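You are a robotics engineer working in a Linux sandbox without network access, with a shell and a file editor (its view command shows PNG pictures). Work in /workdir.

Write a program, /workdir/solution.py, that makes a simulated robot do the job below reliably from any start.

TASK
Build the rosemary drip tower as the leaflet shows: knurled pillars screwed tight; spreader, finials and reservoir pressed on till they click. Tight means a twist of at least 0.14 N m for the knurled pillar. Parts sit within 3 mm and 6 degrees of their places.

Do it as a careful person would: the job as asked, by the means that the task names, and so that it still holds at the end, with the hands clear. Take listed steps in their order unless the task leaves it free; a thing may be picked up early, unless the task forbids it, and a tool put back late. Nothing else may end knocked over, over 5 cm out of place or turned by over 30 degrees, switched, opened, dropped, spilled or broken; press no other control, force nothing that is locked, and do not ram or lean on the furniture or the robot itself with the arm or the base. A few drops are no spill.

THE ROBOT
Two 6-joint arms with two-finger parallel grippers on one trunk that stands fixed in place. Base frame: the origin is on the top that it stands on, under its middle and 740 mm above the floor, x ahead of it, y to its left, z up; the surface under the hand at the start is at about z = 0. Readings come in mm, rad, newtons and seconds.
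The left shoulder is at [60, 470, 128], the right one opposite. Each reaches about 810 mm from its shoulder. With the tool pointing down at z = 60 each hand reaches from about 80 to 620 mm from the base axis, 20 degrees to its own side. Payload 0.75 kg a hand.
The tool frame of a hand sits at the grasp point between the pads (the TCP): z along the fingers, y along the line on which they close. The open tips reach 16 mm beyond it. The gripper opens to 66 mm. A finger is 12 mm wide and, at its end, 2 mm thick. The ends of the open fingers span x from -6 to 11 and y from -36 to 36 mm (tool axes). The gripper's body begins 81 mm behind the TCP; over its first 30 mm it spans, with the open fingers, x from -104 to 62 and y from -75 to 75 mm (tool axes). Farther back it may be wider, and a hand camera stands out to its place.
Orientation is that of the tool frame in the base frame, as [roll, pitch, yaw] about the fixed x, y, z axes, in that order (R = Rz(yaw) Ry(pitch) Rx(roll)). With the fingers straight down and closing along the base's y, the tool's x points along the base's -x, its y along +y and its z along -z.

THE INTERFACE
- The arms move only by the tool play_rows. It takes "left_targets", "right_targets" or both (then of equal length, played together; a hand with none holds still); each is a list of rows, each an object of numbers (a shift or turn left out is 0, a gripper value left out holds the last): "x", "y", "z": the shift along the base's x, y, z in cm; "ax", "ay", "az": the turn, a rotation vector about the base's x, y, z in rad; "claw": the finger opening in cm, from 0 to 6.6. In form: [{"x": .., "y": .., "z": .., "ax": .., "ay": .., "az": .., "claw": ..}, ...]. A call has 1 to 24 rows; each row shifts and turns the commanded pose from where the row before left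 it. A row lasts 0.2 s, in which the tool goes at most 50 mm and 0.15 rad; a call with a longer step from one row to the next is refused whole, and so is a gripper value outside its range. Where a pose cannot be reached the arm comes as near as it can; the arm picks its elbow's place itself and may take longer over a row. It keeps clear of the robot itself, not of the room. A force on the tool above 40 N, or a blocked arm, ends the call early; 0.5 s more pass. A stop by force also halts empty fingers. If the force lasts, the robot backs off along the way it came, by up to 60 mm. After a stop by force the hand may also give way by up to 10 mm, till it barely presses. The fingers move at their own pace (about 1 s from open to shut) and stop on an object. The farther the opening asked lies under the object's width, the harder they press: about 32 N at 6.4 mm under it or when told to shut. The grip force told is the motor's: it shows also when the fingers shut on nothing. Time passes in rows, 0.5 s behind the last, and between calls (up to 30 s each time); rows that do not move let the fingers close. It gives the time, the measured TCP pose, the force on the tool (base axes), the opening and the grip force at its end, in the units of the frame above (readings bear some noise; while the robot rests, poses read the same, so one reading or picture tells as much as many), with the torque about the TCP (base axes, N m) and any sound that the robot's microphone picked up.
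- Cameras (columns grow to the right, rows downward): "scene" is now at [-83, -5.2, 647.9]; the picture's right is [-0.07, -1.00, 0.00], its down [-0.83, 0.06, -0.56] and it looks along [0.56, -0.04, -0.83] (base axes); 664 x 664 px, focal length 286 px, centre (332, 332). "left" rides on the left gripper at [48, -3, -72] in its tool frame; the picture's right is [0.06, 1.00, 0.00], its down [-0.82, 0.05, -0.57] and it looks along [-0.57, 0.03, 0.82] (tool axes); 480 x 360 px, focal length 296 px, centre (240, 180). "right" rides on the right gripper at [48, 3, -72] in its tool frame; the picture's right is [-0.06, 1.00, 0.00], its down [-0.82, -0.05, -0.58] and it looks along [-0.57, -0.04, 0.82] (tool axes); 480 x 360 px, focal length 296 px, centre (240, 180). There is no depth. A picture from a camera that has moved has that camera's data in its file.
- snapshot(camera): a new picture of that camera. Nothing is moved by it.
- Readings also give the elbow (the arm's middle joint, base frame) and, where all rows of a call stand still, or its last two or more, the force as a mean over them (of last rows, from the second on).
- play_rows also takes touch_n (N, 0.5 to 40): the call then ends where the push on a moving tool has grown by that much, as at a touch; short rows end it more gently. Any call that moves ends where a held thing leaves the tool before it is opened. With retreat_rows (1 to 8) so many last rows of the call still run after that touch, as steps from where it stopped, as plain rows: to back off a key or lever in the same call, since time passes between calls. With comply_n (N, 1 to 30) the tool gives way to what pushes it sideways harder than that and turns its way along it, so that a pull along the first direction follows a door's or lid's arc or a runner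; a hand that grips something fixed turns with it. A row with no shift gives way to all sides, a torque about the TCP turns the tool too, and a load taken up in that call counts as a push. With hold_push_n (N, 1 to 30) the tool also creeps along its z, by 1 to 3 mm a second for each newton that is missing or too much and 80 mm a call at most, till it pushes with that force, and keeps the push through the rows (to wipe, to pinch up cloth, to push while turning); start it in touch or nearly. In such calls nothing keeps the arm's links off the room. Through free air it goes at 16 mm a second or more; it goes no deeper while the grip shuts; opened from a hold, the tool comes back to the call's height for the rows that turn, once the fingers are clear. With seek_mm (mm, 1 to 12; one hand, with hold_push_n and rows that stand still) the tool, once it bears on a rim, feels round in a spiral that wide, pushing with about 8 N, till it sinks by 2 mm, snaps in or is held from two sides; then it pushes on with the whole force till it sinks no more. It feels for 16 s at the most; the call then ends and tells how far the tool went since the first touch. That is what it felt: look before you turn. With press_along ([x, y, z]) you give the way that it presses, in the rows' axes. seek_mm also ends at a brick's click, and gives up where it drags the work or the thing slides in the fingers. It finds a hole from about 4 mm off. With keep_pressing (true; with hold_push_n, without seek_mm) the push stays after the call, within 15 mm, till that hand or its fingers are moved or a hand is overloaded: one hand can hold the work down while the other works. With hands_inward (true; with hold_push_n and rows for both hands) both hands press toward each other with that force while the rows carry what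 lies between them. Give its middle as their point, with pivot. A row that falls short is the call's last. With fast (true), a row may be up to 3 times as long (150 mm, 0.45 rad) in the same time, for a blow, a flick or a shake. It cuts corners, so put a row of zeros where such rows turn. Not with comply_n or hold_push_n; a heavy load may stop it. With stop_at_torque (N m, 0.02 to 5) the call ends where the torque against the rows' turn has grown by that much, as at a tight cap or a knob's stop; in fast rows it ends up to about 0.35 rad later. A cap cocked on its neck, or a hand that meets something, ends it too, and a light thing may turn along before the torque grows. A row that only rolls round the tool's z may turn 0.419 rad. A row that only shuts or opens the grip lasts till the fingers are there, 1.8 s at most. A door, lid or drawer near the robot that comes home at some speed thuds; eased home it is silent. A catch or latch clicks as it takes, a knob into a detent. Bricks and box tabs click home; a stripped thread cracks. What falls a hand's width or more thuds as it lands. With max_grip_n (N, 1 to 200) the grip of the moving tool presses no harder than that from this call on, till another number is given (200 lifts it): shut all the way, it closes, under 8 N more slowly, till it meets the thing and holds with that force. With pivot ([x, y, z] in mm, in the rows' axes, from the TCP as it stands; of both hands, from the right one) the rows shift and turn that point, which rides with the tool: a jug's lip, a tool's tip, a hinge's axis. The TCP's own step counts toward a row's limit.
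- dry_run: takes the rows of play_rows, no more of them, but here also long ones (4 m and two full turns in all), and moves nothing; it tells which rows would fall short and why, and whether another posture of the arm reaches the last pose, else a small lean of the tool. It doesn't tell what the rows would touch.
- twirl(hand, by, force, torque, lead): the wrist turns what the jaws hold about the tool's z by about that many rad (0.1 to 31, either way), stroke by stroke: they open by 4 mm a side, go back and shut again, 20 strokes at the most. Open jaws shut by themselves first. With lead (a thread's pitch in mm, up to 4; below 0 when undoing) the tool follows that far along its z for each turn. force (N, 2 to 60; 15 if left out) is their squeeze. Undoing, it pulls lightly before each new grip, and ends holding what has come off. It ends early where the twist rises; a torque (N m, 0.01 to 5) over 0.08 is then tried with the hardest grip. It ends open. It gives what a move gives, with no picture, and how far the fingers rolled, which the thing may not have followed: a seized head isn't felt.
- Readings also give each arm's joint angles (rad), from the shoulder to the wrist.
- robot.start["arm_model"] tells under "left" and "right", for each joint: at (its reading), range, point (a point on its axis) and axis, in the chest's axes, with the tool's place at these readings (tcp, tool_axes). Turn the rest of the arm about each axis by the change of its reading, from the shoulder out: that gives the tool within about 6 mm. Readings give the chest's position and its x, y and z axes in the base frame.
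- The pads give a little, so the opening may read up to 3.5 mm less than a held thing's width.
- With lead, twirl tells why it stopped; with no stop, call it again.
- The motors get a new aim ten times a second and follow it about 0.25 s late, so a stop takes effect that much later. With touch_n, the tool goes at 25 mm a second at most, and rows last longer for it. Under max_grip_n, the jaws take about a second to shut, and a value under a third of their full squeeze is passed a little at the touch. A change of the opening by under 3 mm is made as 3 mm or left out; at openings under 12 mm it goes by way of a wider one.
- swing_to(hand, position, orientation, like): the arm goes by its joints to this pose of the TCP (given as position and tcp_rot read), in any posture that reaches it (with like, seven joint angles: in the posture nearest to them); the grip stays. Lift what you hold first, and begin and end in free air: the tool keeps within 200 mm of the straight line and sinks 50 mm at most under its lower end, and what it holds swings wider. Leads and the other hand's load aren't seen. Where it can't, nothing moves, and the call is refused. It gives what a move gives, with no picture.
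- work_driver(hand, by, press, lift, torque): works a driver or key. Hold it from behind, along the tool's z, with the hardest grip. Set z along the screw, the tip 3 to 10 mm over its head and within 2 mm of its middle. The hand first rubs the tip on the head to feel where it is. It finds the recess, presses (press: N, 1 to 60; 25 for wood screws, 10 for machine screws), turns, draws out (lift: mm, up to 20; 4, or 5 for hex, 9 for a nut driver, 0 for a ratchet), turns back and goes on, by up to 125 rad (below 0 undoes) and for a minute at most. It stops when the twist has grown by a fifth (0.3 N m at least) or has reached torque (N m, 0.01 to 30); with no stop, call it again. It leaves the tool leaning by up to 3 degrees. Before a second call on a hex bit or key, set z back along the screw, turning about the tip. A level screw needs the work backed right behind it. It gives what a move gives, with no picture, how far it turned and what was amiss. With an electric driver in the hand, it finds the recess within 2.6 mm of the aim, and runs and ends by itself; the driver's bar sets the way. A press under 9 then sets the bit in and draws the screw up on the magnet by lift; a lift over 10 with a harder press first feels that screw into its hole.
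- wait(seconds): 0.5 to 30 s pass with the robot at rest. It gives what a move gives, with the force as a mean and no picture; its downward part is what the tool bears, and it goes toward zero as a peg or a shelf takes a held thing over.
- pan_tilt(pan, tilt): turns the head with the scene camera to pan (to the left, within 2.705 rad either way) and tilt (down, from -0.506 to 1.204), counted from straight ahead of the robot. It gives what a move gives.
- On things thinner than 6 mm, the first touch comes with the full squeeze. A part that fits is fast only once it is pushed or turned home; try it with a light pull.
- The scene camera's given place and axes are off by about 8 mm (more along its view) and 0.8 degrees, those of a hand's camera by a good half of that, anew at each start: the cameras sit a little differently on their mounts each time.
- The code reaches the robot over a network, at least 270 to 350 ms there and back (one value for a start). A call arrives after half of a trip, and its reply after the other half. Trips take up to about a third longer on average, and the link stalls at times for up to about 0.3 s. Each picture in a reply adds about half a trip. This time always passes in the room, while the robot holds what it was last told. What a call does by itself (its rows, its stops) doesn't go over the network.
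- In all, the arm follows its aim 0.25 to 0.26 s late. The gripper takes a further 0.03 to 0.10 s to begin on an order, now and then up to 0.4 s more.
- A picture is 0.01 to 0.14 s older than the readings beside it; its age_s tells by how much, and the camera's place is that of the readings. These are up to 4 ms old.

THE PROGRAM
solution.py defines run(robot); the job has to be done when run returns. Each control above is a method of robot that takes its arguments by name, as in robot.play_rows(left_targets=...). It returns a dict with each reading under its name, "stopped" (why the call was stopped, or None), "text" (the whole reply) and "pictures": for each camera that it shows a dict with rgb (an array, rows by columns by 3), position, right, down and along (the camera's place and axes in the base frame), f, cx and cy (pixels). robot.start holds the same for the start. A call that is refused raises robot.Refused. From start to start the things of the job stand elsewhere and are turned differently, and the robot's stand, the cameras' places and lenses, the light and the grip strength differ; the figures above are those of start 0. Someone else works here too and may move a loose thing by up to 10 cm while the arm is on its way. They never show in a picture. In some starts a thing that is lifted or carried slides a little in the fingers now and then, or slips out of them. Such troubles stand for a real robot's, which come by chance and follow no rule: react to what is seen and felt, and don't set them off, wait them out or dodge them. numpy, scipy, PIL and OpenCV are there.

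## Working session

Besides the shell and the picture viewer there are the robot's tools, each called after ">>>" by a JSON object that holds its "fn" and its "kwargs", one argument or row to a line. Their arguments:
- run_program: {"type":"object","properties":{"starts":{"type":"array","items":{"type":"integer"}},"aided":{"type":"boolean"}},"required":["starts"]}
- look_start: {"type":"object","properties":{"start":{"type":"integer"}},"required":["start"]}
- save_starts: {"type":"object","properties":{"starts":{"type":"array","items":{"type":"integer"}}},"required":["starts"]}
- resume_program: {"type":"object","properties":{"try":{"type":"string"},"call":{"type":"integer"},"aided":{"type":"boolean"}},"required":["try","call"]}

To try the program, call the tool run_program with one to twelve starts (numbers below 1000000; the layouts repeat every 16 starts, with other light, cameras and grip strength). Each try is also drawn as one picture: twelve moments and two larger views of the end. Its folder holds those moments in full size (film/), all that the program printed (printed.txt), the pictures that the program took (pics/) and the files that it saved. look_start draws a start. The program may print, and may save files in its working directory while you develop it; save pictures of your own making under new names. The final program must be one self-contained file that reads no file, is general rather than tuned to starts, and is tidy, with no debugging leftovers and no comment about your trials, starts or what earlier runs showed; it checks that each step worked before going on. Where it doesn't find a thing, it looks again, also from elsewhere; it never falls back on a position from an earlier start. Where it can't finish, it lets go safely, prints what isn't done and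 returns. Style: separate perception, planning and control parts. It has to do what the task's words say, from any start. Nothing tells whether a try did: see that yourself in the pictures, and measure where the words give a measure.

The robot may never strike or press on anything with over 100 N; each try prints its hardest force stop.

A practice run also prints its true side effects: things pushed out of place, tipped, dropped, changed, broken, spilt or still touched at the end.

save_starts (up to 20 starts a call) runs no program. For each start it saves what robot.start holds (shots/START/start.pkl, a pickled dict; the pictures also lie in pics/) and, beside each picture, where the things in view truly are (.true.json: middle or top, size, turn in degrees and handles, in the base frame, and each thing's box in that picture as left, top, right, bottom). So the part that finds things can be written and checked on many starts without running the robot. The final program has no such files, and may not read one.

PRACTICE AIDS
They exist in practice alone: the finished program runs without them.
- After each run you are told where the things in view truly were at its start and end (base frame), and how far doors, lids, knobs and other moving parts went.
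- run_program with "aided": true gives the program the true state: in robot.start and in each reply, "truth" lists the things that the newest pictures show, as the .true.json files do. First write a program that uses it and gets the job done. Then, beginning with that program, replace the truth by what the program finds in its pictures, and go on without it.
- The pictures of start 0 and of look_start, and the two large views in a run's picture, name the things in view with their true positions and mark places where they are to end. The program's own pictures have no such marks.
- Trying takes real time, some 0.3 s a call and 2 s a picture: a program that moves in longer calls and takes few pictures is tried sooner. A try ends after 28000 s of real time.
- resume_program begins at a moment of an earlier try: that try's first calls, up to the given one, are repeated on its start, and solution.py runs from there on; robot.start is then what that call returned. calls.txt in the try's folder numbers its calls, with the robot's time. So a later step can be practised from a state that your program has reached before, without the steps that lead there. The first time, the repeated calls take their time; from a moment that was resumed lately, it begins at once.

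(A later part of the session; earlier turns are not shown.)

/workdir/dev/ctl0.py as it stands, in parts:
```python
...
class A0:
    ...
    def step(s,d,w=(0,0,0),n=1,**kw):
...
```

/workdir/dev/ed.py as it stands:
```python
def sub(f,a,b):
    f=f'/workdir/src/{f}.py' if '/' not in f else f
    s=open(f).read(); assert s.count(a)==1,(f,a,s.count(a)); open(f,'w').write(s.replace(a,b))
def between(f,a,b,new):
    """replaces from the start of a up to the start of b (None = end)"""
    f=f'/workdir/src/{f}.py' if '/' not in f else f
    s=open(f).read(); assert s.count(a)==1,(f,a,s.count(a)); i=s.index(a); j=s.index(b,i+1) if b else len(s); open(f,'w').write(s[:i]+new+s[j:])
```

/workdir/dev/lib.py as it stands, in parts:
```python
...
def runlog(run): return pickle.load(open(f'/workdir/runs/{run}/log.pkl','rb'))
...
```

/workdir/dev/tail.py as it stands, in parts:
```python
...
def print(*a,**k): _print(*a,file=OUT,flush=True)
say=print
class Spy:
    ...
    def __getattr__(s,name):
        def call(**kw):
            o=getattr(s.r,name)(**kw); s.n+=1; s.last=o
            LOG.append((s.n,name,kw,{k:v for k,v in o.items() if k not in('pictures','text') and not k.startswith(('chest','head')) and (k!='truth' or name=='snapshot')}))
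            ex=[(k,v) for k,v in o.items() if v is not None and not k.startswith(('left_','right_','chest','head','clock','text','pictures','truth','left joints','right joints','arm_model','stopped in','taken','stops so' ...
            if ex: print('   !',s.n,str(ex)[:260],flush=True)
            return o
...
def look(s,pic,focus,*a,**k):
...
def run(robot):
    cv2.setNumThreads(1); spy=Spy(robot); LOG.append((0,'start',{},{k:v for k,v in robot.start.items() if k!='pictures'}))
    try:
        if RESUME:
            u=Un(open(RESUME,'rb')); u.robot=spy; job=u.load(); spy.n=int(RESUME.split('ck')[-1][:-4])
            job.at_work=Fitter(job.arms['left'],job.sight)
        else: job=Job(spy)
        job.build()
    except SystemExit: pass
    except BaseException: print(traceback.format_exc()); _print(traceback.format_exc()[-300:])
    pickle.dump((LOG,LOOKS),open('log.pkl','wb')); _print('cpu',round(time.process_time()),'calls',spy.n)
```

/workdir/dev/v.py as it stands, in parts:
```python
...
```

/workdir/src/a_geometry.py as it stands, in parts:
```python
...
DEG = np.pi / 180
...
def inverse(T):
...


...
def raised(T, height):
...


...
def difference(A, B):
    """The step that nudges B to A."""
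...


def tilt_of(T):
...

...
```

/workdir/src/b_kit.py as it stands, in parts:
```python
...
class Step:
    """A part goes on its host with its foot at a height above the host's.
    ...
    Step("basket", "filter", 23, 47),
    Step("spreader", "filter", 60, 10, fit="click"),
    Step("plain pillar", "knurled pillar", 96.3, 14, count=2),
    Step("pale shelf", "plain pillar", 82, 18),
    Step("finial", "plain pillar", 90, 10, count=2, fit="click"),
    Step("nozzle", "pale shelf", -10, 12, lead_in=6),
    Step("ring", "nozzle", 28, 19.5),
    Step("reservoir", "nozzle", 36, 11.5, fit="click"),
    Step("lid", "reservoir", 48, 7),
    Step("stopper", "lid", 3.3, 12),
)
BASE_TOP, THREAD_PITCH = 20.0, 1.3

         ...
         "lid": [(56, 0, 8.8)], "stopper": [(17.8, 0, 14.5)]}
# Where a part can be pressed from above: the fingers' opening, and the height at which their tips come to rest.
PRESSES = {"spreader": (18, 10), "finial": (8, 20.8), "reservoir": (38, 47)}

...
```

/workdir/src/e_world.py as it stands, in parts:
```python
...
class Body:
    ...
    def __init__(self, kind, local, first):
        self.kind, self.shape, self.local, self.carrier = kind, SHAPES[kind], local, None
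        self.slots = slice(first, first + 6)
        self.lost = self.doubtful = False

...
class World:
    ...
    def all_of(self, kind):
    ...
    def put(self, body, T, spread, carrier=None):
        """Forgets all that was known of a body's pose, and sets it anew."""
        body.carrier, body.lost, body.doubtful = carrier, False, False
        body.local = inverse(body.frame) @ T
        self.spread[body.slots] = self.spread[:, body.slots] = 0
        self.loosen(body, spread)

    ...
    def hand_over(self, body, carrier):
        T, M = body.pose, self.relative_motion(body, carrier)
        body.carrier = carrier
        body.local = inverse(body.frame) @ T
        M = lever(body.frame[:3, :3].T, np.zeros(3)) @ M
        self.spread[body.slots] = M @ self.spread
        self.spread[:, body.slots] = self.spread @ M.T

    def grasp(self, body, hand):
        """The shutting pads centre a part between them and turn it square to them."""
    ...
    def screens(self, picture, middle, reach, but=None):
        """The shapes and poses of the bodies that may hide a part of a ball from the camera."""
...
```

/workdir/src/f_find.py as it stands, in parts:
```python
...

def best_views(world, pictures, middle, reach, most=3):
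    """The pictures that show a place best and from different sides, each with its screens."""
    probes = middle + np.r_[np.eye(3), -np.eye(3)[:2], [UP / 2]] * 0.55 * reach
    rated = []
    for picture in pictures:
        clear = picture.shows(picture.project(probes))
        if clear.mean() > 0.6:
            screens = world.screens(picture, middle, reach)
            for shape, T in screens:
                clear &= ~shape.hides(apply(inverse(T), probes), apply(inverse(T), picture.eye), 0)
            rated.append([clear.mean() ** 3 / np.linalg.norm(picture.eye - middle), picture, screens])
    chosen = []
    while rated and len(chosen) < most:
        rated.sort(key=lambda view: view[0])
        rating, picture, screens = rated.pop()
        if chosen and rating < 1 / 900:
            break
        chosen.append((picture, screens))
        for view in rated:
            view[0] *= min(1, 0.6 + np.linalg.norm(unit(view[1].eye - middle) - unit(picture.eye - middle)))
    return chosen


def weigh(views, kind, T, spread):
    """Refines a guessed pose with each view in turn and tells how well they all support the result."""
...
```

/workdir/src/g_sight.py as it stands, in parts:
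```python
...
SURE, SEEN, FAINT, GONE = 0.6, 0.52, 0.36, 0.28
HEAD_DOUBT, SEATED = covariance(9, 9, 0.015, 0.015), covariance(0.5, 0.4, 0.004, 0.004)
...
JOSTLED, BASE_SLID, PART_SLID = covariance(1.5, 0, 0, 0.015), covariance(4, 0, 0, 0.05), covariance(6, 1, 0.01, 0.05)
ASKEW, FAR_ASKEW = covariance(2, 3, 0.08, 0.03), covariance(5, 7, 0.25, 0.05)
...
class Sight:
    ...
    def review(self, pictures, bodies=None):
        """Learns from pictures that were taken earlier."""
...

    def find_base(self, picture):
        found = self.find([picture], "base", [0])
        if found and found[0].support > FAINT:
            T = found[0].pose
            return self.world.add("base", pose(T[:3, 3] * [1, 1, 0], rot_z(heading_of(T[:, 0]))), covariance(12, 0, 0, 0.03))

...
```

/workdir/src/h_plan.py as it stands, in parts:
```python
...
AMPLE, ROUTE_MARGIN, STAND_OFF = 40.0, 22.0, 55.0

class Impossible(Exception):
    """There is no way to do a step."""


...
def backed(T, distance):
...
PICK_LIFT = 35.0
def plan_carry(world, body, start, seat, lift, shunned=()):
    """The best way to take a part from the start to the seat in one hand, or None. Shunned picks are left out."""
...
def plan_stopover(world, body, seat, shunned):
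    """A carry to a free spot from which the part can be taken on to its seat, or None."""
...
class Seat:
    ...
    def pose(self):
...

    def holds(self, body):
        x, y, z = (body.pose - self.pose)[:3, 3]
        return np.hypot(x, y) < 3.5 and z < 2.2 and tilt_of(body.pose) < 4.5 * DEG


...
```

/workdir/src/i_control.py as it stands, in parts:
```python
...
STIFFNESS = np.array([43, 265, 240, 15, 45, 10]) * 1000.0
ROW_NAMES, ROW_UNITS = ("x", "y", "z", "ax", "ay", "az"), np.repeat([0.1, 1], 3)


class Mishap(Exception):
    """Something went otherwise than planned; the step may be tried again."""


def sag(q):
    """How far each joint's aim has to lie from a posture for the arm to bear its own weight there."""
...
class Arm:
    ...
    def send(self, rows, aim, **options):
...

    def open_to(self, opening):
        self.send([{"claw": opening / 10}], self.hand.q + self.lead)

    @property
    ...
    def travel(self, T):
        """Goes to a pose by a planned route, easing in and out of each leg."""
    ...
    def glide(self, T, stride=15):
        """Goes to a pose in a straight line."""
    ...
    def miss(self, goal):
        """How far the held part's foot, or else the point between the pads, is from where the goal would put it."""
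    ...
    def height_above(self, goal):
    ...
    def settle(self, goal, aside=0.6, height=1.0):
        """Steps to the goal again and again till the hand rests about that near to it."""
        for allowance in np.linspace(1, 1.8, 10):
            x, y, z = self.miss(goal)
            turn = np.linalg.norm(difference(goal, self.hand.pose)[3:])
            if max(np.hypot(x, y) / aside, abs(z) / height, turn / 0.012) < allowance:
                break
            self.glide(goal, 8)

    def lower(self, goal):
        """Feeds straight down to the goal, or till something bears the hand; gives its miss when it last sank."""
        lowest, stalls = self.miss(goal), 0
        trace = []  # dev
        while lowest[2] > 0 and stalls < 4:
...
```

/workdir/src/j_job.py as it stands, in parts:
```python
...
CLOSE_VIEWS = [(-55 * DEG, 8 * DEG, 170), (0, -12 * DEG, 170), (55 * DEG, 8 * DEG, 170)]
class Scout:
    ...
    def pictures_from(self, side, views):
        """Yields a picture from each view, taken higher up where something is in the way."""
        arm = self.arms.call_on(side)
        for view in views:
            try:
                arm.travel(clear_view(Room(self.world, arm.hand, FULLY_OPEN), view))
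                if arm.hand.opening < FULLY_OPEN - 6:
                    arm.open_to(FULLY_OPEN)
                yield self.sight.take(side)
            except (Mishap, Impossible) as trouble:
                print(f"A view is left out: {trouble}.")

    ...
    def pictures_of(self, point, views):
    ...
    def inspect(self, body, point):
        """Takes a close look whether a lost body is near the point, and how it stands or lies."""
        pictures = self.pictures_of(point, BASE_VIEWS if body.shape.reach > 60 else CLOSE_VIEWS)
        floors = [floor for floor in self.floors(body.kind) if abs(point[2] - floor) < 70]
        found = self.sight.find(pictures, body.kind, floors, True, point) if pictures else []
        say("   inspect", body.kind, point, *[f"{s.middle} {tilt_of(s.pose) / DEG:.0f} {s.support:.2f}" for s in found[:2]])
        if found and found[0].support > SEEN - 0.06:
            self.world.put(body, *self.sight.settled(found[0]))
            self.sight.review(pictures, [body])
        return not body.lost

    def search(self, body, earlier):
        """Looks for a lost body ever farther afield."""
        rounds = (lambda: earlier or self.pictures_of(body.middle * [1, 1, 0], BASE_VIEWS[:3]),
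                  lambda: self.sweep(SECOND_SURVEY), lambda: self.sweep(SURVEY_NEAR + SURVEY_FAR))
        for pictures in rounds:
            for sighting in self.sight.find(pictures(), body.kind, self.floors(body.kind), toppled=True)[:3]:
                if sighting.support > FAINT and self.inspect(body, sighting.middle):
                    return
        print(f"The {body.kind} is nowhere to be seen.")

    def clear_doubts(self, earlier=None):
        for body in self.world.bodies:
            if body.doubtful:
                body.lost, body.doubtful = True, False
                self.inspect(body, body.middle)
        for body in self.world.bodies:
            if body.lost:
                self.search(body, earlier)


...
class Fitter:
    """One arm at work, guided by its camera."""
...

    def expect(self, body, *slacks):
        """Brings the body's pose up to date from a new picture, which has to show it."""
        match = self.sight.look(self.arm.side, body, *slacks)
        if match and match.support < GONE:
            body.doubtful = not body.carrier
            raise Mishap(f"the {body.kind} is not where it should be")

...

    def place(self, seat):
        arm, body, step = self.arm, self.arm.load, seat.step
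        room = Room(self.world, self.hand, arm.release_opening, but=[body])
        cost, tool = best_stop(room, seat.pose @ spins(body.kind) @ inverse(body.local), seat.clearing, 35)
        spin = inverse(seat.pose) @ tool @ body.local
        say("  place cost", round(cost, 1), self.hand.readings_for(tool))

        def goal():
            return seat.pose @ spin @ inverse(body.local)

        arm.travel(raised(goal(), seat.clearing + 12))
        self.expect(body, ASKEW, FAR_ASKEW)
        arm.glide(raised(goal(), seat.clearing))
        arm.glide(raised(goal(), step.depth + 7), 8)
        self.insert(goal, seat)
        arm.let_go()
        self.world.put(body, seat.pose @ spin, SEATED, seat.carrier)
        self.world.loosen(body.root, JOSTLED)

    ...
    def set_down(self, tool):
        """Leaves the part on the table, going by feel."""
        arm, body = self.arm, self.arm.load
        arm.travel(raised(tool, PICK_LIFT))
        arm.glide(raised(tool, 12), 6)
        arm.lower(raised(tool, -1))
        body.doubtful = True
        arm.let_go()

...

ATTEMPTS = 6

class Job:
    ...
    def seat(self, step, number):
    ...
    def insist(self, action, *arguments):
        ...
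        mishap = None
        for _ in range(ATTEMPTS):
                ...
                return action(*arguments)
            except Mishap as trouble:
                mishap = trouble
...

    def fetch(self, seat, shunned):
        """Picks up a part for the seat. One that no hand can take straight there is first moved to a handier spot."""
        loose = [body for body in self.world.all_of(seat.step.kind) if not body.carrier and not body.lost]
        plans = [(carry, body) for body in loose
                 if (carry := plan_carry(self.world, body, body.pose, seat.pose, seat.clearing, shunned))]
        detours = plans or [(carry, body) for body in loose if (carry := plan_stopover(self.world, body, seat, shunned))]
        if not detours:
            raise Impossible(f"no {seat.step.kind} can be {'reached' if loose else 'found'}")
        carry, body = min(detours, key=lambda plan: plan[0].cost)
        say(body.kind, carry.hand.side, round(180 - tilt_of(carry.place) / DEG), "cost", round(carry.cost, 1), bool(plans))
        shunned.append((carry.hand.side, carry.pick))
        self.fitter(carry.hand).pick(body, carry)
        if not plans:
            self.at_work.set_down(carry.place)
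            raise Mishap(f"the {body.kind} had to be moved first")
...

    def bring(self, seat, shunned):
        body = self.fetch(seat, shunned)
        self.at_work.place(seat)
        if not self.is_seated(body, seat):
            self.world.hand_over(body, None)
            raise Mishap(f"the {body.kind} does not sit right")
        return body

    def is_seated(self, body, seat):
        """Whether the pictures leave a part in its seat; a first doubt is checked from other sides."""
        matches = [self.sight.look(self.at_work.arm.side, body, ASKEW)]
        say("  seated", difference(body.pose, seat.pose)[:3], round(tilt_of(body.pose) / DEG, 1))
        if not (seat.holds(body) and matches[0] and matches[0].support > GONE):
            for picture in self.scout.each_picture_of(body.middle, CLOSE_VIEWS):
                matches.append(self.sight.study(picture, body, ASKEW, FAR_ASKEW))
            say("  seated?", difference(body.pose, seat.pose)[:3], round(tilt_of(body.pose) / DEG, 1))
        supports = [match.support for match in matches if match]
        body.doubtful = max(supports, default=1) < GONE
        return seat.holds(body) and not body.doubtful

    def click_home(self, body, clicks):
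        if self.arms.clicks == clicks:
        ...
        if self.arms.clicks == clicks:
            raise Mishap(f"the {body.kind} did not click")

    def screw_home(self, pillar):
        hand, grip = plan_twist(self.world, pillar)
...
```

```bash
cd /workdir && cat > dev/calls.py <<'E'
# calls.py RUN a b : calls with readings
exec(open('/workdir/dev/lib.py').read())
np.set_printoptions(precision=1)
LOG,_=runlog(sys.argv[1]); a,b=map(int,sys.argv[2:4])
for n,name,kw,o in LOG:
    if a<=n<=b:
        if name!='play_rows': print(n,name); continue
        side='left' if 'left_targets' in kw else 'right'; rows=kw[side+'_targets']
        d=np.array([[r.get(k,0)*10 for k in 'xyz'] for r in rows]).sum(0)
        print(n,side[0],len(rows),d,np.array(o[side+'_position']),np.array(o[side+'_wrist_force']),o[side+'_width'],o[side+'_grasp_force'],{k:v for k,v in kw.items() if 'targets' not in k} or '',(o.get('stopped') or '')[:40],o.get('heard') or '')
E
python3 dev/calls.py 019_start0 844 868
```

```text
844 l 2 [-14.4   3.9 -26.4] [271.2 149.7  45.5] [ 2.2 -1.3  5.9] 50.0 0.1   
845 snapshot
846 l 5 [-10.6   1.2 -21.4] [261.3 150.   26. ] [ 1.3 -2.   4.7] 50.0 0.1   
847 l 1 [-2.6  0.3 -4.7] [259.9 150.3  23.9] [ 6.5 -2.6 14.1] 49.3 0.2   
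848 l 1 [-1.1  1.3 -7. ] [259.8 150.1  23.8] [ 1.6  4.  23.1] 49.0 0.1   
849 l 1 [-0.8 -0.3 -1.7] [259.8 150.   23.7] [ 0.7  4.4 25.7] 49.0 0.0   
850 l 1 [-0.  -1.1 -1.1] [259.8 150.   23.7] [ 1.3  5.3 28.2] 49.0 0.1   
851 l 1 [-0.8 -0.2 -1.6] [259.8 149.8  23.6] [ 3.6  3.7 31. ] 49.0 0.1   
852 l 1 [-0.8 -0.1 -1.6] [259.8 149.8  23.6] [ 2.9  4.2 34.6] 48.6 0.1   
853 l 1 [-0.4 -0.6 -1.2] [259.8 149.7  23.6] [-2.1 10.6 35.3] 48.6 0.0   
854 l 1 [-1.3  0.6 -2.1] [259.8 149.6  23.7] [-2.1 10.8 36.5] 48.6 0.0   
855 l 1 [-0.7 -0.2 -1.1] [260.  149.7  23.9] [0.6 0.8 1.5] 49.6 0.1  stopped in row 1 (left hand): the force  
856 l 2 [-0.  0. -0.] [260.  149.6  24. ] [0.4 0.  1. ] 50.0 0.2   
857 l 1 [0 0 0] [259.8 149.9  24.1] [-4.   5.2  0.3] 66.0 0.2   
858 l 5 [16.4  0.6 37.6] [273.3 151.1  52.1] [-0.2 -0.6 -7.5] 66.0 0.1   
859 l 24 [-40.4  55.3  -8.1] [234.9 205.2  52.6] [  4.1 -10.    0.1] 66.0 0.1   
860 l 14 [-13.7 -65.1  18.4] [223.  140.9  70.8] [ 1.1 -8.5 -0.8] 66.0 0.0   
861 l 1 [0 0 0] [222.5 140.7  70.5] [ 0.5 -8.3 -0.7] 50.0 0.0   
862 snapshot
863 l 2 [ 16.6   1.  -24.6] [236.7 138.1  51.7] [-0.4 -2.8  5.8] 50.0 0.0   
864 snapshot
865 l 5 [ 14.2  -0.5 -20.1] [252.1 140.1  30.7] [-1.6 -0.1  4.5] 50.0 0.1   
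866 l 1 [ 3.1 -3.5 -2. ] [253.4 141.1  25.8] [-4.3  9.6  5.1] 49.6 0.1   
867 l 1 [ 0.1 -0.3  1.9] [253.8 139.2  26.1] [-2.8  2.4  0.3] 50.0 0.0   
868 l 1 [0 0 0] [254.  139.   26.3] [-1.1  3.2  0.2] 21.1 31.8   
```

```bash
cd /workdir/dev && cat > /tmp/e.py <<'E'
from ed import *
import re
# one kind of exception
sub('h_plan','''class Impossible(Exception):
    """There is no way to do a step."""''','''class Mishap(Exception):
    """Something cannot be done as things stand, or went otherwise than planned."""''')
sub('i_control','''class Mishap(Exception):
    """Something went otherwise than planned; the step may be tried again."""


''','')
sub('j_job','except (Mishap, Impossible) as trouble:','except Mishap as trouble:')
for f in ('h_plan','j_job'):
    p=f'/workdir/src/{f}.py'; s=open(p).read().replace('Impossible(','Mishap('); open(p,'w').write(s)
# gentle grips
sub('b_kit','''# Where a part can be pressed''','''# The squeeze, in N, for parts that a full grip would squash or bruise.
GENTLE_GRIPS = {"ring": 4, "basket": 12}
# Where a part can be pressed''')
sub('b_kit','Step("spreader", "filter", 60, 10, fit="click")','Step("spreader", "filter", 61.4, 8.5, fit="click")')
sub('b_kit','Step("finial", "plain pillar", 90, 10, count=2, fit="click")','Step("finial", "plain pillar", 91.7, 8.5, count=2, fit="click")')
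sub('b_kit','Step("reservoir", "nozzle", 36, 11.5, fit="click")','Step("reservoir", "nozzle", 37.5, 10, fit="click")')
sub('b_kit','BASE_TOP, THREAD_PITCH = 20.0, 1.3','BASE_TOP, THREAD_PITCH, CLICK_TRAVEL = 20.0, 1.3, 1.5')
sub('i_control','''    def open_to(self, opening):
        self.send([{"claw": opening / 10}], self.hand.q + self.lead)
''','''    def open_to(self, opening, squeeze=FULL_GRIP):
        self.send([{"claw": opening / 10}], self.hand.q + self.lead, max_grip_n=squeeze)

    def await_fingers(self):
        for _ in range(8):
            before = self.hand.opening
            self.send([{}], self.hand.q + self.lead)
            if abs(self.hand.opening - before) < 0.4:
                break
''')
sub('i_control','''ROW_NAMES, ROW_UNITS''','''FULL_GRIP = 200
ROW_NAMES, ROW_UNITS''') if False else None
sub('i_control','''ROW_NAMES, ROW_UNITS = ("x", "y", "z", "ax", "ay", "az"), np.repeat([0.1, 1], 3)
''','''ROW_NAMES, ROW_UNITS = ("x", "y", "z", "ax", "ay", "az"), np.repeat([0.1, 1], 3)
FULL_GRIP = 200
''')
sub('i_control','''        for allowance in np.linspace(1, 1.8, 10):
            x, y, z = self.miss(goal)
''','''        held_up = 0
        for allowance in np.linspace(1, 1.8, 10):
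            x, y, z = self.miss(goal)
''')
sub('i_control','''                break
            self.glide(goal, 8)
''','''                break
            self.glide(goal, 8)
            held_up = (held_up + 1) * (self.height_above(goal) > max(2.5, z - 0.5))
            if held_up == 3:
                raise Mishap("something is in the hand's way")
''')
sub('e_world','self.lost = self.doubtful = False','self.lost = self.doubtful = self.inspected = self.sought = False')
sub('e_world','body.carrier, body.lost, body.doubtful = carrier, False, False','''body.carrier = carrier
        body.lost = body.doubtful = body.inspected = body.sought = False''')
sub('f_find','def best_views(world, pictures, middle, reach, most=3):','def best_views(world, pictures, middle, reach, but=None):')
sub('f_find','screens = world.screens(picture, middle, reach)','screens = world.screens(picture, middle, reach, but)')
sub('f_find','len(chosen) < most','len(chosen) < 3')
sub('g_sight','''    def find_base(self, picture):''','''    def reconsider(self, pictures, body, rival):
        """The sighting that the pictures support best: at the body's own pose, or else near it or near a rival pose."""
        views = best_views(self.world, pictures, body.middle, body.shape.reach, body)
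        own = weigh(views, body.kind, body.pose, SEATED)
        others = [weigh(views, body.kind, T, FAR_ASKEW) for T in (body.pose, rival)]
        say("  reconsider", *[f"{s.support:.2f} {difference(s.pose, body.pose)[:3]} {tilt_of(s.pose) / DEG:.0f}" for s in [own, *others]])
        return max([own, *others], key=lambda sighting: sighting.support + 0.06 * (sighting is own))

    def find_base(self, picture):''')
sub('j_job','''            self.sight.review(pictures, [body])
        return not body.lost''','''            self.sight.review(pictures, [body])
            body.inspected = True
        return not body.lost''')
sub('j_job','''        print(f"The {body.kind} is nowhere to be seen.")''','''        body.sought = True
        print(f"The {body.kind} is nowhere to be seen.")''')
sub('j_job','''            if body.lost:
                self.search''','''            if body.lost and not body.sought:
                self.search''')
between('j_job','    def expect(self, body, *slacks):','    def place(self, seat):','''    def expect(self, body, *slacks, least=GONE):
        """Brings the body's pose up to date from a new picture, which has to show it."""
        match = self.sight.look(self.arm.side, body, *slacks)
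        if match and match.support < least:
            raise Mishap(f"the {body.kind} is not where it should be")

    def pick(self, body, carry):
        arm, grip = self.arm, inverse(body.pose) @ carry.pick
        arm.travel(backed(carry.pick, STAND_OFF))
        arm.open_to(carry.grip.opening)
        body.doubtful = True
        self.expect(body, PART_SLID)
        arm.glide(backed(body.pose @ grip, 28))
        self.expect(body, PART_SLID, least=GONE if body.inspected else SEEN - 0.1)
        arm.glide(backed(body.pose @ grip, 4), 6)
        arm.settle(body.pose @ grip, 1.0)
        arm.open_to(0, GENTLE_GRIPS.get(body.kind, FULL_GRIP))
        arm.await_fingers()
        say("  width", self.hand.opening, carry.grip.width, arm.miss(body.pose @ grip), arm.reply[f"{arm.side}_grasp_force"])
        if not -4.5 < self.hand.opening - carry.grip.width < 2.5:
            raise Mishap(f"the fingers did not shut on the {body.kind}")
        self.world.grasp(body, self.hand)
        arm.load, body.doubtful = body, False
        arm.glide(raised(self.hand.pose, PICK_LIFT), 7)
        self.expect(body, ASKEW, FAR_ASKEW)

''')
sub('j_job','self.world.put(body, seat.pose @ spin, SEATED, seat.carrier)','self.world.put(body, seat.pose, SEATED, seat.carrier)')
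sub('j_job','''        arm, body = self.arm, self.arm.load
        if body and self.hand.opening > 3:''','''        arm, body = self.arm, self.arm.load
        arm.await_fingers()
        if body and self.hand.opening > 3:''')
sub('j_job','ATTEMPTS = 6','ATTEMPTS = 8')
sub('j_job','raise Mishap(str(mishap))','raise mishap')
between('j_job','    def fetch(self, seat, shunned):','        carry, body = min(detours','''    def fetch(self, seat, shunned):
        """Picks up a part for the seat. One that no hand can take straight there is first moved to a handier spot."""
        kind = seat.step.kind
        loose = [body for body in self.world.all_of(kind) if not body.carrier and not body.lost]
        loose = [body for body in loose if seat.is_blocked_by(body)] or loose
        plans = [(carry, body) for body in loose
                 if (carry := plan_carry(self.world, body, body.pose, seat.pose, seat.clearing, shunned))]
        detours = plans or [(carry, body) for body in loose if (carry := plan_stopover(self.world, body, seat, shunned))]
        if not detours:
            shunned.clear()
            for body in self.world.all_of(kind):
                body.doubtful, body.sought = body in loose, False
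            raise Mishap(f"no {kind} can be {'reached' if loose else 'found'}")
''')
sub('h_plan','''    def holds(self, body):''','''    def is_blocked_by(self, body):
        return np.linalg.norm((body.pose - self.pose)[:3, 3]) < 30

    def holds(self, body):''')
between('j_job','    def bring(self, seat, shunned):','    def click_home','''    def bring(self, seat, shunned):
        body = self.fetch(seat, shunned)
        self.at_work.place(seat)
        self.check(body, seat)
        return body

    def check(self, body, seat):
        """Makes sure that a part sits in its seat; a first doubt is cleared up from other sides."""
        match = self.sight.look(self.at_work.arm.side, body, ASKEW)
        say("  seated", difference(body.pose, seat.pose)[:3], round(tilt_of(body.pose) / DEG, 1))
        if seat.holds(body) and match and match.support > GONE:
            return
        rival = body.pose
        self.world.put(body, seat.pose, SEATED, seat.carrier)
        sighting = self.sight.reconsider(self.scout.pictures_of(body.middle, CLOSE_VIEWS), body, rival)
        if sighting.support < GONE or not seat.holds(sighting):
            self.world.put(body, sighting.pose, ASKEW / 4)
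            body.doubtful = sighting.support < FAINT
            raise Mishap(f"the {body.kind} does not sit right")

''')
sub('j_job','''            raise Mishap(f"the {body.kind} did not click")
''','''            raise Mishap(f"the {body.kind} did not click")
        body.local[2, 3] -= CLICK_TRAVEL
''')
E
PYTHONPATH=. python3 /tmp/e.py && cd .. && sed -i "s/'taken','stops so'/'taken','stops so'/" dev/tail.py && grep -n "^838\|^ *838\|^837" runs/019_start0/calls.txt | head; head -3 runs/019_start0/calls.txt | cut -c1-150
python3 - <<'E'
s=open('/workdir/dev/tail.py').read()
s=s.replace("job.at_work=Fitter(job.arms['left'],job.sight)\n","job.at_work=Fitter(job.arms['left'],job.sight)\n            for b in job.world.bodies: b.__dict__.setdefault('inspected',False); b.__dict__.setdefault('sought',False)\n")
open('/workdir/dev/tail.py','w').write(s)
E
./mk 019_start0/ck838
```

```text
837:837 1301.2 s play_rows
838:838 1301.6 s snapshot
1 4.4 s play_rows
2 7.7 s play_rows
3 8.2 s snapshot
```

>>> {"fn": "resume_program", "kwargs": {
  "try": "019_start0",
  "call": 838,
  "aided": true
}}

```text
start 0: the program ran to its end; ended at 1974 s after 422 calls; force stops 0; side effects: none; picture: runs/020_start0/film.png
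truly, at the start (base frame, mm): tower base middle [237.0, -35.0, 17.0], turned 91.0 degrees; drip saucer middle [69.0, -165.0, 7.0], turned -32.0 degrees; beaker middle [308.0, -307.0, 26.0], turned -44.0 degrees; plain pillar middle [436.0, 146.0, 58.0], turned -92.0 degrees; plain pillar middle [361.0, 148.0, 58.0], turned -92.0 degrees; dark shelf middle [391.0, -1.0, 16.0], turned -97.0 degrees; pale shelf middle [466.0, -10.0, 16.0], turned -97.0 degrees; herb chamber middle [565.0, -304.0, 31.0], turned -163.0 degrees; stem filter middle [272.0, -185.0, 35.0], turned -138.0 degrees; rosemary basket middle [340.0, 311.0, 27.0], turned 73.0 degrees; drip nozzle middle [451.0, -316.0, 46.0], turned -90.0 degrees; sealing ring middle [255.0, 148.0, 10.0], turned 1.0 degrees; reservoir lid middle [217.0, -426.0, 8.0], turned -27.0 degrees; vent stopper middle [451.0, -376.0, 41.0], turned -90.0 degrees; knurled pillar middle [440.0, 286.0, 63.0], turned -92.0 degrees; finial middle [102.0, 93.0, 11.0], turned 145.0 degrees
truly, at the end (base frame, mm): tower base middle [236.0, -36.0, 17.0], turned 91.0 degrees; drip saucer middle [237.0, -35.0, 27.0], turned -50.0 degrees; beaker middle [237.0, -36.0, 51.0], turned 1.0 degrees; plain pillar middle [235.0, 32.0, 166.0], turned -121.0 degrees; plain pillar middle [238.0, -104.0, 166.0], turned -122.0 degrees; dark shelf middle [237.0, -35.0, 112.0], turned -89.0 degrees; pale shelf middle [237.0, -36.0, 202.0], turned -89.0 degrees; herb chamber middle [238.0, -35.0, 115.0], turned -87.0 degrees; rosemary basket middle [238.0, -34.0, 139.0], turned 29.0 degrees; drip nozzle middle [236.0, -37.0, 212.0], turned -45.0 degrees; reservoir lid middle [236.0, -38.0, 280.0], turned -162.0 degrees; vent stopper middle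 [235.0, -39.0, 292.0], turned -60.0 degrees; knurled pillar middle [238.0, -104.0, 75.0], turned -138.0 degrees; finial middle [238.0, -104.0, 217.0], turned 54.0 degrees; knurled pillar middle [235.0, 32.0, 75.0], turned -132.0 degrees; finial middle [235.0, 32.0, 217.0], turned -90.0 degrees
cpu 25 calls 1260
```

```bash
cd /workdir && cut -c1-200 runs/020_start0/out.txt | head -150
```

```text
== ring 0 call 838 cpu 1
ring left 24 cost 19.1 True
    look 843 0.37/0.76 err [ 0.1  1.8 -4.9] tilt 0/22 z 0.0 knu45
    look 845 0.31/0.76 err [ 0.1  1.8 -4.9] tilt 0/22 z 0.0 
Trying again: the ring is not where it should be.
   inspect ring [259.2 149.1   5.1] [259.  147.9   8.8] 22 0.86 [259.  147.9   8.8] 22 0.86
ring left 24 cost 14.4 True
    look 859 0.81/1.00 err [-0.1  0.4 -1. ] tilt 22/22 z 0.0 
    look 861 0.77/1.00 err [-0.1  0.4 -1.1] tilt 22/22 z 0.0 
  width 28.9 31.9 [-1.7 -0.3 -0.7] 3.0
    look 867 0.80/0.79 err [-1.9 -0.6 -2.9] tilt 19/21 z 35.0 
  place cost 4.7 [-1.2  0.4  1.   0.   1.3  0.1]
    look 870 0.81/0.78 err [ 0.8 -2.2 -2.4] tilt 0/2 z 265.0 pal63 noz71 res78
    look 873 0.80/0.78 err [ 0.4 -2.5 -3.2] tilt 0/2 z 246.0 pal51 noz65
      lower 0.9,-0.3,20.2 1.6,-0.8,16.1 0.7,-0.9,15.2 0.1,-1.5,12.9 0.2,-1.3,8.6 0.1,-0.7,4.7 0.4,-0.6,0.9 0.5,-1.3,-2.6
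    tap [0. 0.] [ 0.5 -1.3 -2.6]
    look 888 0.75/0.83 err [-0.2 -0.9 -0.3] tilt 0/0 z 216.0 pal57 noz59
  seated [ 0.2  0.1 -0.2] 0.0
== reservoir 0 call 888 cpu 3
reservoir right 12 cost 0.0 True
    look 892 0.84/0.99  
    look 894 0.84/1.00  
  width 54.4 56 [-0.3  1.   0.6] 31.1
    look 900 0.77/0.76  
  place cost 0.0 [ 1.2  0.3  1.1 -0.   1.6  0.1]
    look 902 0.65/0.76  pal69 dar89 noz62
    look 905 0.66/0.76  pal70 dar90 noz62
      lower -0.4,0.4,9.1 -0.2,0.1,6.3 0.3,-0.1,1.7 -0.3,0.4,-0.5
    tap [0. 0.] [-0.3  0.4 -0.5]
    look 914 0.73/1.00  pal68 dar92 noz47
  seated [-0.1 -0.  -0.4] 0.0
  press with right 8
    look 916 0.81/1.00  pal42 bas76 noz75
      lower -0.6,0.3,16.4 -0.6,0.5,13.8 0.7,0.1,13.8 1.0,0.1,12.2 1.1,1.0,9.2 0.8,0.2,7.1 0.6,-0.6,6.2 0.2,-0.8,5.2 -0.3,-0.6,5.5 -0.2,-0.8,5.1 -0.4,-0.7,5.1 -0.2,-0.5,5.1
   press 6 [-0.1 -1.5 -0.5] [-6.1, -11.0, 0.0] 37.4
   press 9 [ 0.  -1.7 -0.9] [-2.5, -5.4, 7.8] 37.1
   press 12 [-0.4 -1.7 -1.3] [1.6, 3.1, 18.7] 37.1
   ! 942 [('heard', 'snap')]
   press 15 [-0.4 -2.  -2.6] [-0.5, -1.4, 17.5] 36.7
== lid 0 call 945 cpu 5
lid right 24 cost 8.6 True
    look 949 0.67/1.00 err [-1.9 -2.  -0.4] tilt 0/0 z 0.0 
    look 951 0.68/1.00 err [-1.9 -2.  -0.5] tilt 0/0 z 0.0 
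   ! 952 [('right hand out of reach, approached as far as the arm can', "row 5 (row 5: the arm would meet the robot's body; short by 5.0 mm and 0.0 rad)")]
Trying again: row 5 (row 5: the arm would meet the robot's body; short by 5.0 mm and 0.0 rad).
   inspect lid [ 219.6 -427.7    7.5] [ 220.7 -427.1    6.8] 0 0.65 [ 220.5 -427.1    7.5] 0 0.65
lid right 24 cost 8.7 True
    look 965 0.67/1.00 err [-1.1 -1.2 -0.5] tilt 0/0 z 0.0 
    look 967 0.66/1.00 err [-1.2 -1.1 -0.6] tilt 0/0 z 0.0 
  width 54.7 56 [-0.3 -0.  -1.1] 32.0
    look 973 0.76/0.85 err [-1.8 -0.   0.4] tilt 1/0 z 34.0 
  place cost 4.6 [ 1.2  0.1  1.2 -0.1  1.4  0.1]
    look 975 0.77/0.85 err [-0.6  0.3 -0.7] tilt 0/1 z 307.0 pal54 res63 noz87 fin38
    look 978 0.76/0.86 err [-0.2  0.6 -0.6] tilt 0/0 z 285.0 pal58 res60 noz45
      lower -0.7,1.1,10.5 -1.2,0.3,7.9 -1.3,0.3,6.4 -1.1,0.4,2.9 -1.1,0.8,0.5 -0.8,0.7,0.5 -0.6,0.1,0.2 -0.5,-0.0,0.2 -0.6,-0.2,0.2
    tap [0. 0.] [-1.1  0.8  0.5]
    look 995 0.82/1.00 err [-0.6  0.7 -1. ] tilt 0/0 z 272.0 pal59 res53 fin53
  seated [-0.2  0.6 -0.1] 0.2
== stopper 0 call 995 cpu 7
stopper right 24 cost 14.3 True
    look 998 0.77/0.79 err [-1.4 -1.5 -0.4] tilt 0/0 z 28.0 
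    look 1000 0.75/0.79 err [-1.2 -1.5 -0.5] tilt 0/0 z 28.0 
  width 16.7 17.8 [-0.8 -1.1 -1. ] 32.3
    look 1008 0.59/0.63 err [ 0.3 -1.3 -0.7] tilt 4/1 z 62.0 
  place cost 7.5 [ 1.1  0.2  1.1  0.1  1.6 -0.4]
    look 1010 0.42/0.63 err [ 0.1  2.2 -1.9] tilt 0/4 z 315.0 res30 lid81
    look 1013 0.49/0.63 err [-0.8  2.2 -1.5] tilt 0/4 z 295.0 res65 lid79
      lower -0.5,-0.1,12.8 1.0,0.5,8.3 0.6,0.2,6.6 0.3,0.1,6.7 0.9,0.0,6.0 0.5,-0.4,5.6 0.5,-0.6,5.6 -0.5,-0.8,5.6 0.3,-0.6,4.7 0.7,-0.2,4.6 0.5,0.1,4.4 0.6,-0.0,4.3 0.5,-0.1,4.4
    tap [0. 0.] [ 0.3 -0.6  4.7]
    look 1033 0.51/0.45 err [-0.3  3.  -2.2] tilt 0/4 z 280.0 res54 lid74
      lower -0.4,0.3,7.7 0.0,-0.5,7.1 -0.1,-0.8,6.8 -0.1,-0.8,6.6 -0.6,-0.3,6.4 -0.2,0.5,5.1 -0.2,0.3,4.6 0.2,0.5,4.2 0.0,0.3,4.2 -0.1,0.2,4.2 -0.7,-0.7,4.2 -0.3,-1.3,4.2
    tap [-0.2  0.5] [-0.   1.   4.2]
    look 1048 0.47/0.60 err [-0.3  3.7 -2.2] tilt 10/4 z 288.0 res65 lid16
      lower -0.0,0.4,6.7 -0.7,0.4,6.6 -1.1,-0.5,6.3 -1.1,-0.6,6.3
    tap [-0.8 -0.2] [-1.2 -0.4  6.9]
    look 1060 0.63/0.46 err [-0.8  3.6 -3. ] tilt 1/14 z 283.0 res41 lid35
Trying again: something is in the hand's way.
      lower -0.3,-1.4,10.2 0.4,-0.4,8.7 0.2,-0.8,7.8 0.5,-0.5,7.6 0.6,-0.2,5.4 0.6,-0.1,5.4 0.5,-0.1,5.4 0.6,-0.1,5.3 0.6,0.0,5.3
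A view is left out: there is no room for the camera.
   inspect stopper [380.5   0.   17.1] [379.9  -0.9  19.8] 14 0.69 [379.9  -1.2  19.5] 14 0.68
stopper right 24 cost 8.1 True
    look 1092 0.72/1.00 err [-0.2  0.1 -0.7] tilt 14/13 z 6.0 bas46
    look 1094 0.64/1.00 err [-0.2  0.  -0.6] tilt 14/13 z 6.0 
  width 16.3 17.8 [ 0.2  0.2 -0.1] 32.4
    look 1106 0.51/0.65 err [-0.1  0.5 -2.3] tilt 4/14 z 35.0 
  place cost 9.1 [ 1.2  0.4  0.8 -0.   1.8 -0.1]
    look 1108 0.45/0.65 err [ 0.6  3.  -0.9] tilt 1/11 z 321.0 pal4 res81 lid6
    look 1111 0.48/0.65 err [ 0.5  3.  -1.8] tilt 0/12 z 292.0 res65 lid17
      lower -0.6,-0.3,13.6 -0.6,-0.3,13.5 0.4,-0.1,9.9 0.6,0.3,9.6 0.8,0.7,7.2 0.6,1.2,5.6 0.5,1.4,4.4 0.4,1.4,3.9 0.3,1.0,3.3 0.3,0.9,3.3 0.3,1.0,3.3 0.1,0.5,3.5 0.5,1.1,3.4
    tap [0. 0.] [0.3 1.  3.3]
    look 1131 0.82/0.84 err [-0.2  1.4  0.5] tilt 4/13 z 277.0 pal38 res61 lid82
  seated [0.6 0.4 5.2] 3.7
A view is left out: there is no room for the camera.
  reconsider 0.59 [0.3 1.3 0.8] 0 0.80 [-0.6 -1.6  4.3] 13 0.80 [-0.8 -1.9  4.6] 14
Trying again: the stopper does not sit right.
stopper right 33 cost 12.7 True
    look 1143 0.87/0.81 err [-0.2  0.3  0. ] tilt 14/13 z 277.0 pal38 res59 lid82
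    look 1145 0.81/0.79 err [-0.2  0.1  0.2] tilt 15/13 z 277.0 res62 lid77
  width 16.3 17.8 [-0.7  0.6  1.2] 32.0
    look 1153 0.35/0.69 err [ 0.4  1.7 -0.1] tilt 15/12 z 313.0 res91 lid6
  place cost 6.4 [ 1.1  0.   1.4  0.1  1.2 -0.2]
    look 1155 0.28/0.69 err [0.3 1.7 0.1] tilt 0/2 z 313.0 lid5
Trying again: the stopper is not where it should be.
      lower -1.7,0.3,12.9 -1.4,0.7,12.5 -0.5,-1.6,7.6 -0.2,1.1,8.6 -0.5,0.5,7.6 -0.5,0.4,7.6 -0.5,0.2,7.6
Trying again: the right hand finds no free way.
   inspect stopper [ 99.9 180.4  19.5] [ 99.7 180.8  20.4] 0 0.68 [ 99.8 180.4  19.5] 0 0.68
stopper right 33 cost 8.7 True
    look 1192 0.47/1.00 err [ 0.1  0.5 -0.4] tilt 0/3 z 7.0 
    look 1194 0.55/1.00 err [ 0.   0.7 -0.5] tilt 0/3 z 7.0 
  width 16.3 17.8 [0.2 0.7 0.6] 32.8
    look 1200 0.25/0.68 err [-0.7  1.7 -0.4] tilt 1/2 z 37.0 
Trying again: the stopper is not where it should be.
      lower -2.0,-0.1,13.0 -1.2,0.4,10.6 -1.3,-0.1,9.0 -0.5,-0.6,7.5 0.1,-0.4,7.5 -0.1,-0.3,7.2 0.1,-0.2,7.0 0.0,-0.3,6.9
   inspect stopper [ 440.  -120.3   18.7] [ 438.8 -120.5   19.7] 0 0.76 [ 438.9 -120.4   19.5] 0 0.76
stopper right 24 cost 8.0 True
    look 1226 0.65/1.00 err [-0.8 -0.4 -0. ] tilt 0/3 z 6.0 
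    look 1228 0.64/1.00 err [-0.7 -0.4  0. ] tilt 0/3 z 6.0 
  width 16.3 17.8 [-0.2 -0.3  0.4] 32.4
    look 1235 0.52/0.65 err [-0.6 -0.6 -0.6] tilt 1/3 z 39.0 
  place cost 6.8 [ 1.2  0.1  1.2  0.1  1.4 -0.2]
    look 1237 0.38/0.65 err [-0.6  1.5 -0.6] tilt 0/3 z 313.0 pal25 lid6
    look 1240 0.36/0.65 err [ 0.1  1.3 -1.3] tilt 0/3 z 294.0 res67 lid8
      lower -0.6,-0.2,10.3 -0.5,-0.1,7.4 -0.6,-1.6,3.8 -0.5,-1.6,3.4 -0.5,-1.6,3.5 -0.7,-2.0,3.5 -0.6,-2.2,3.5
    tap [0. 0.] [-0.6 -1.6  3.8]
    look 1259 0.70/0.79 err [ 0.4  3.1 -3.8] tilt 0/3 z 278.0 pal39 res59 lid85
  seated [-0.2  0.7  0.8] 0.1
```

View /workdir/runs/020_start0/film.png

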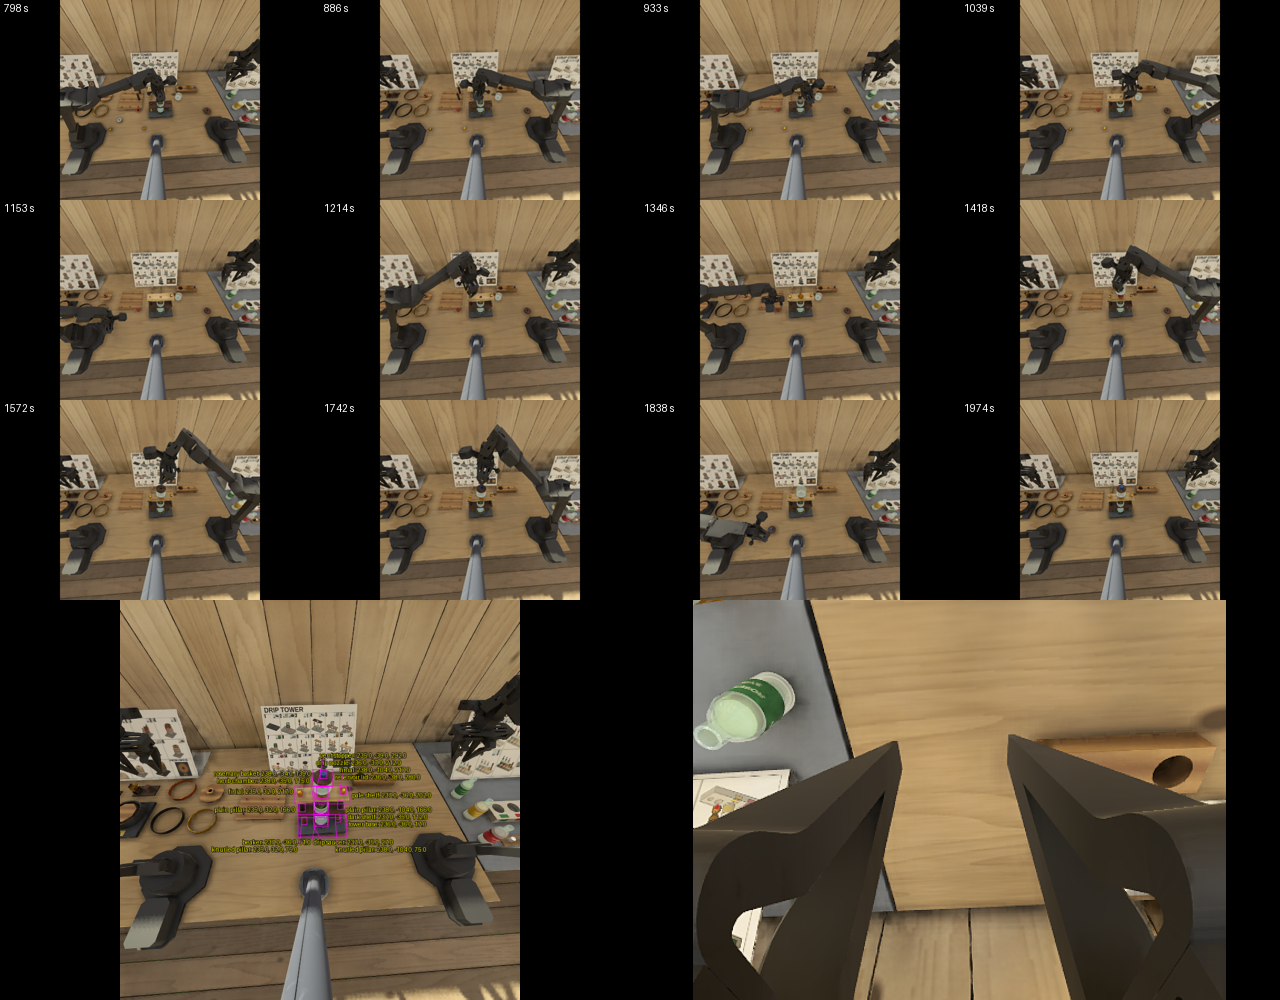

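```bash
cd /workdir && python3 dev/v.py 020_start0 1008 1013 1033 1094 1131 1194 1228 1259
```

```text
(no output)
```

View /tmp/m.jpg

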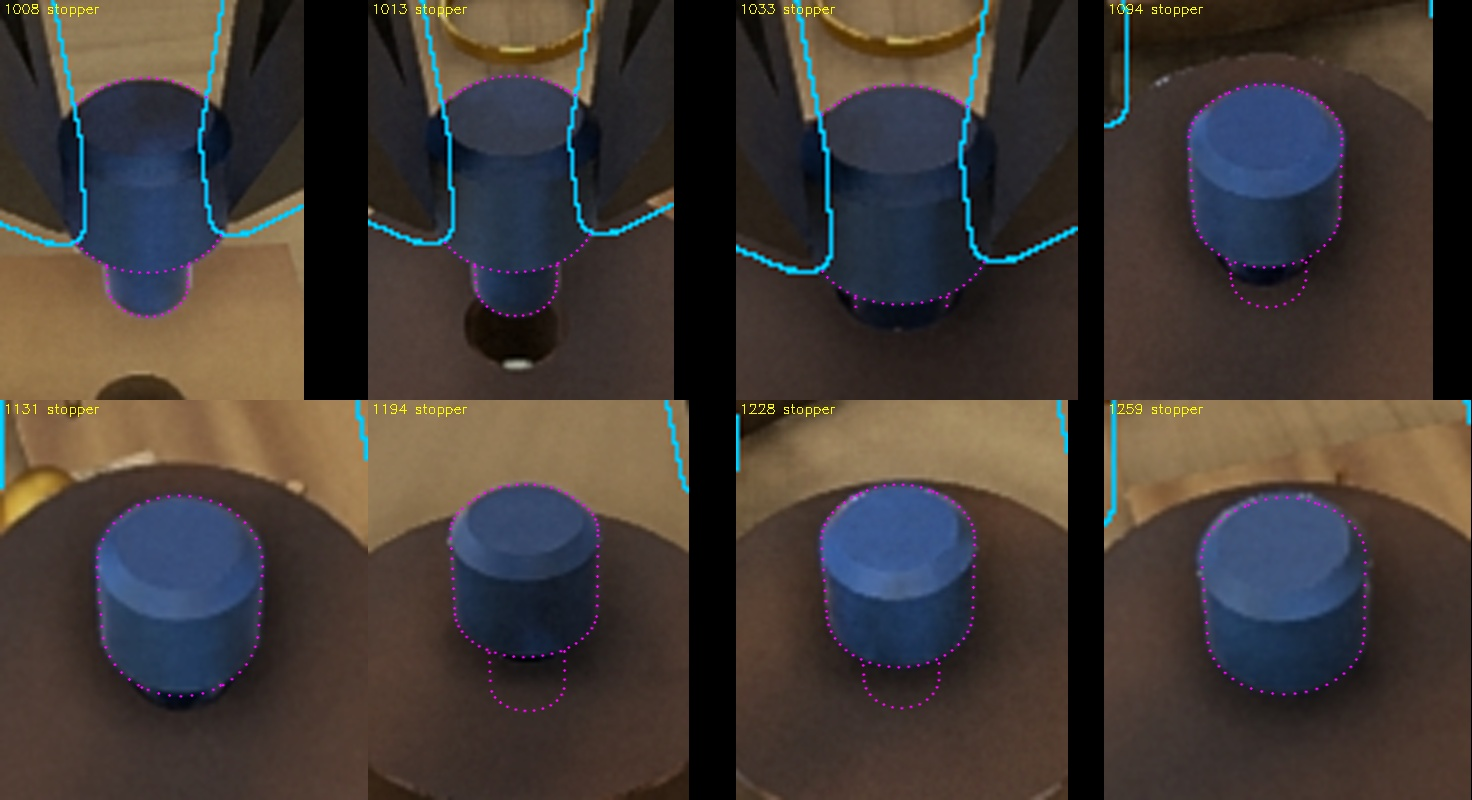

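```bash
cd /workdir/dev && cat > /tmp/e.py <<'E'
from ed import *
sub('b_kit','Step("stopper", "lid", 3.3, 12),','Step("stopper", "lid", 9, 6.3, fit="click"),')
sub('b_kit','"reservoir": (38, 47)}','"reservoir": (38, 47), "stopper": (6, 25.5)}')
E
PYTHONPATH=. python3 /tmp/e.py && cd .. && ./mk 020_start0/ck995
```

```text
(no output)
```

>>> {"fn": "resume_program", "kwargs": {
  "try": "020_start0",
  "call": 995,
  "aided": true
}}

```text
start 0: the program ran to its end; ended at 1903 s after 281 calls; force stops 7, the hardest at 40 N; side effects: drip stopper is still touched; picture: runs/021_start0/film.png
truly, at the start (base frame, mm): tower base middle [237.0, -35.0, 17.0], turned 91.0 degrees; drip saucer middle [69.0, -165.0, 7.0], turned -32.0 degrees; beaker middle [308.0, -307.0, 26.0], turned -44.0 degrees; plain pillar middle [436.0, 146.0, 58.0], turned -92.0 degrees; plain pillar middle [361.0, 148.0, 58.0], turned -92.0 degrees; dark shelf middle [391.0, -1.0, 16.0], turned -97.0 degrees; pale shelf middle [466.0, -10.0, 16.0], turned -97.0 degrees; herb chamber middle [565.0, -304.0, 31.0], turned -163.0 degrees; stem filter middle [272.0, -185.0, 35.0], turned -138.0 degrees; rosemary basket middle [340.0, 311.0, 27.0], turned 73.0 degrees; drip nozzle middle [451.0, -316.0, 46.0], turned -90.0 degrees; sealing ring middle [255.0, 148.0, 10.0], turned 1.0 degrees; reservoir lid middle [217.0, -426.0, 8.0], turned -27.0 degrees; vent stopper middle [451.0, -376.0, 41.0], turned -90.0 degrees; knurled pillar middle [440.0, 286.0, 63.0], turned -92.0 degrees; finial middle [102.0, 93.0, 11.0], turned 145.0 degrees
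truly, at the end (base frame, mm): tower base middle [236.0, -36.0, 17.0], turned 91.0 degrees; drip saucer middle [237.0, -36.0, 27.0], turned -50.0 degrees; beaker middle [237.0, -36.0, 51.0], turned 1.0 degrees; plain pillar middle [235.0, 31.0, 166.0], turned -120.0 degrees; plain pillar middle [238.0, -105.0, 166.0], turned -122.0 degrees; dark shelf middle [237.0, -36.0, 112.0], turned -89.0 degrees; pale shelf middle [236.0, -38.0, 202.0], turned -89.0 degrees; herb chamber middle [238.0, -35.0, 115.0], turned -87.0 degrees; rosemary basket middle [238.0, -34.0, 139.0], turned 29.0 degrees; drip nozzle middle [235.0, -39.0, 212.0], turned -45.0 degrees; reservoir lid middle [233.0, -42.0, 280.0], turned -102.0 degrees; vent stopper middle [232.0, -44.0, 288.0], turned -12.0 degrees; knurled pillar middle [238.0, -104.0, 75.0], turned -138.0 degrees; finial middle [237.0, -105.0, 217.0], turned 55.0 degrees; knurled pillar middle [235.0, 32.0, 75.0], turned -132.0 degrees; finial middle [234.0, 31.0, 217.0], turned -89.0 degrees
^^^^^^^^^^^^^^^^^^^^^^^^^^^^^^^^^^^^^^^^^^^^^^^^^^^^
  File "solution.py", line 1662, in send
    raise Mishap(trouble)
<run_path>.Mishap: stopped in row 2 (right hand): the force on the tool passed its limit at 40 N (the readings are from after the stop); the commanded pose is now the measured one

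cpu 4 calls 1276
```

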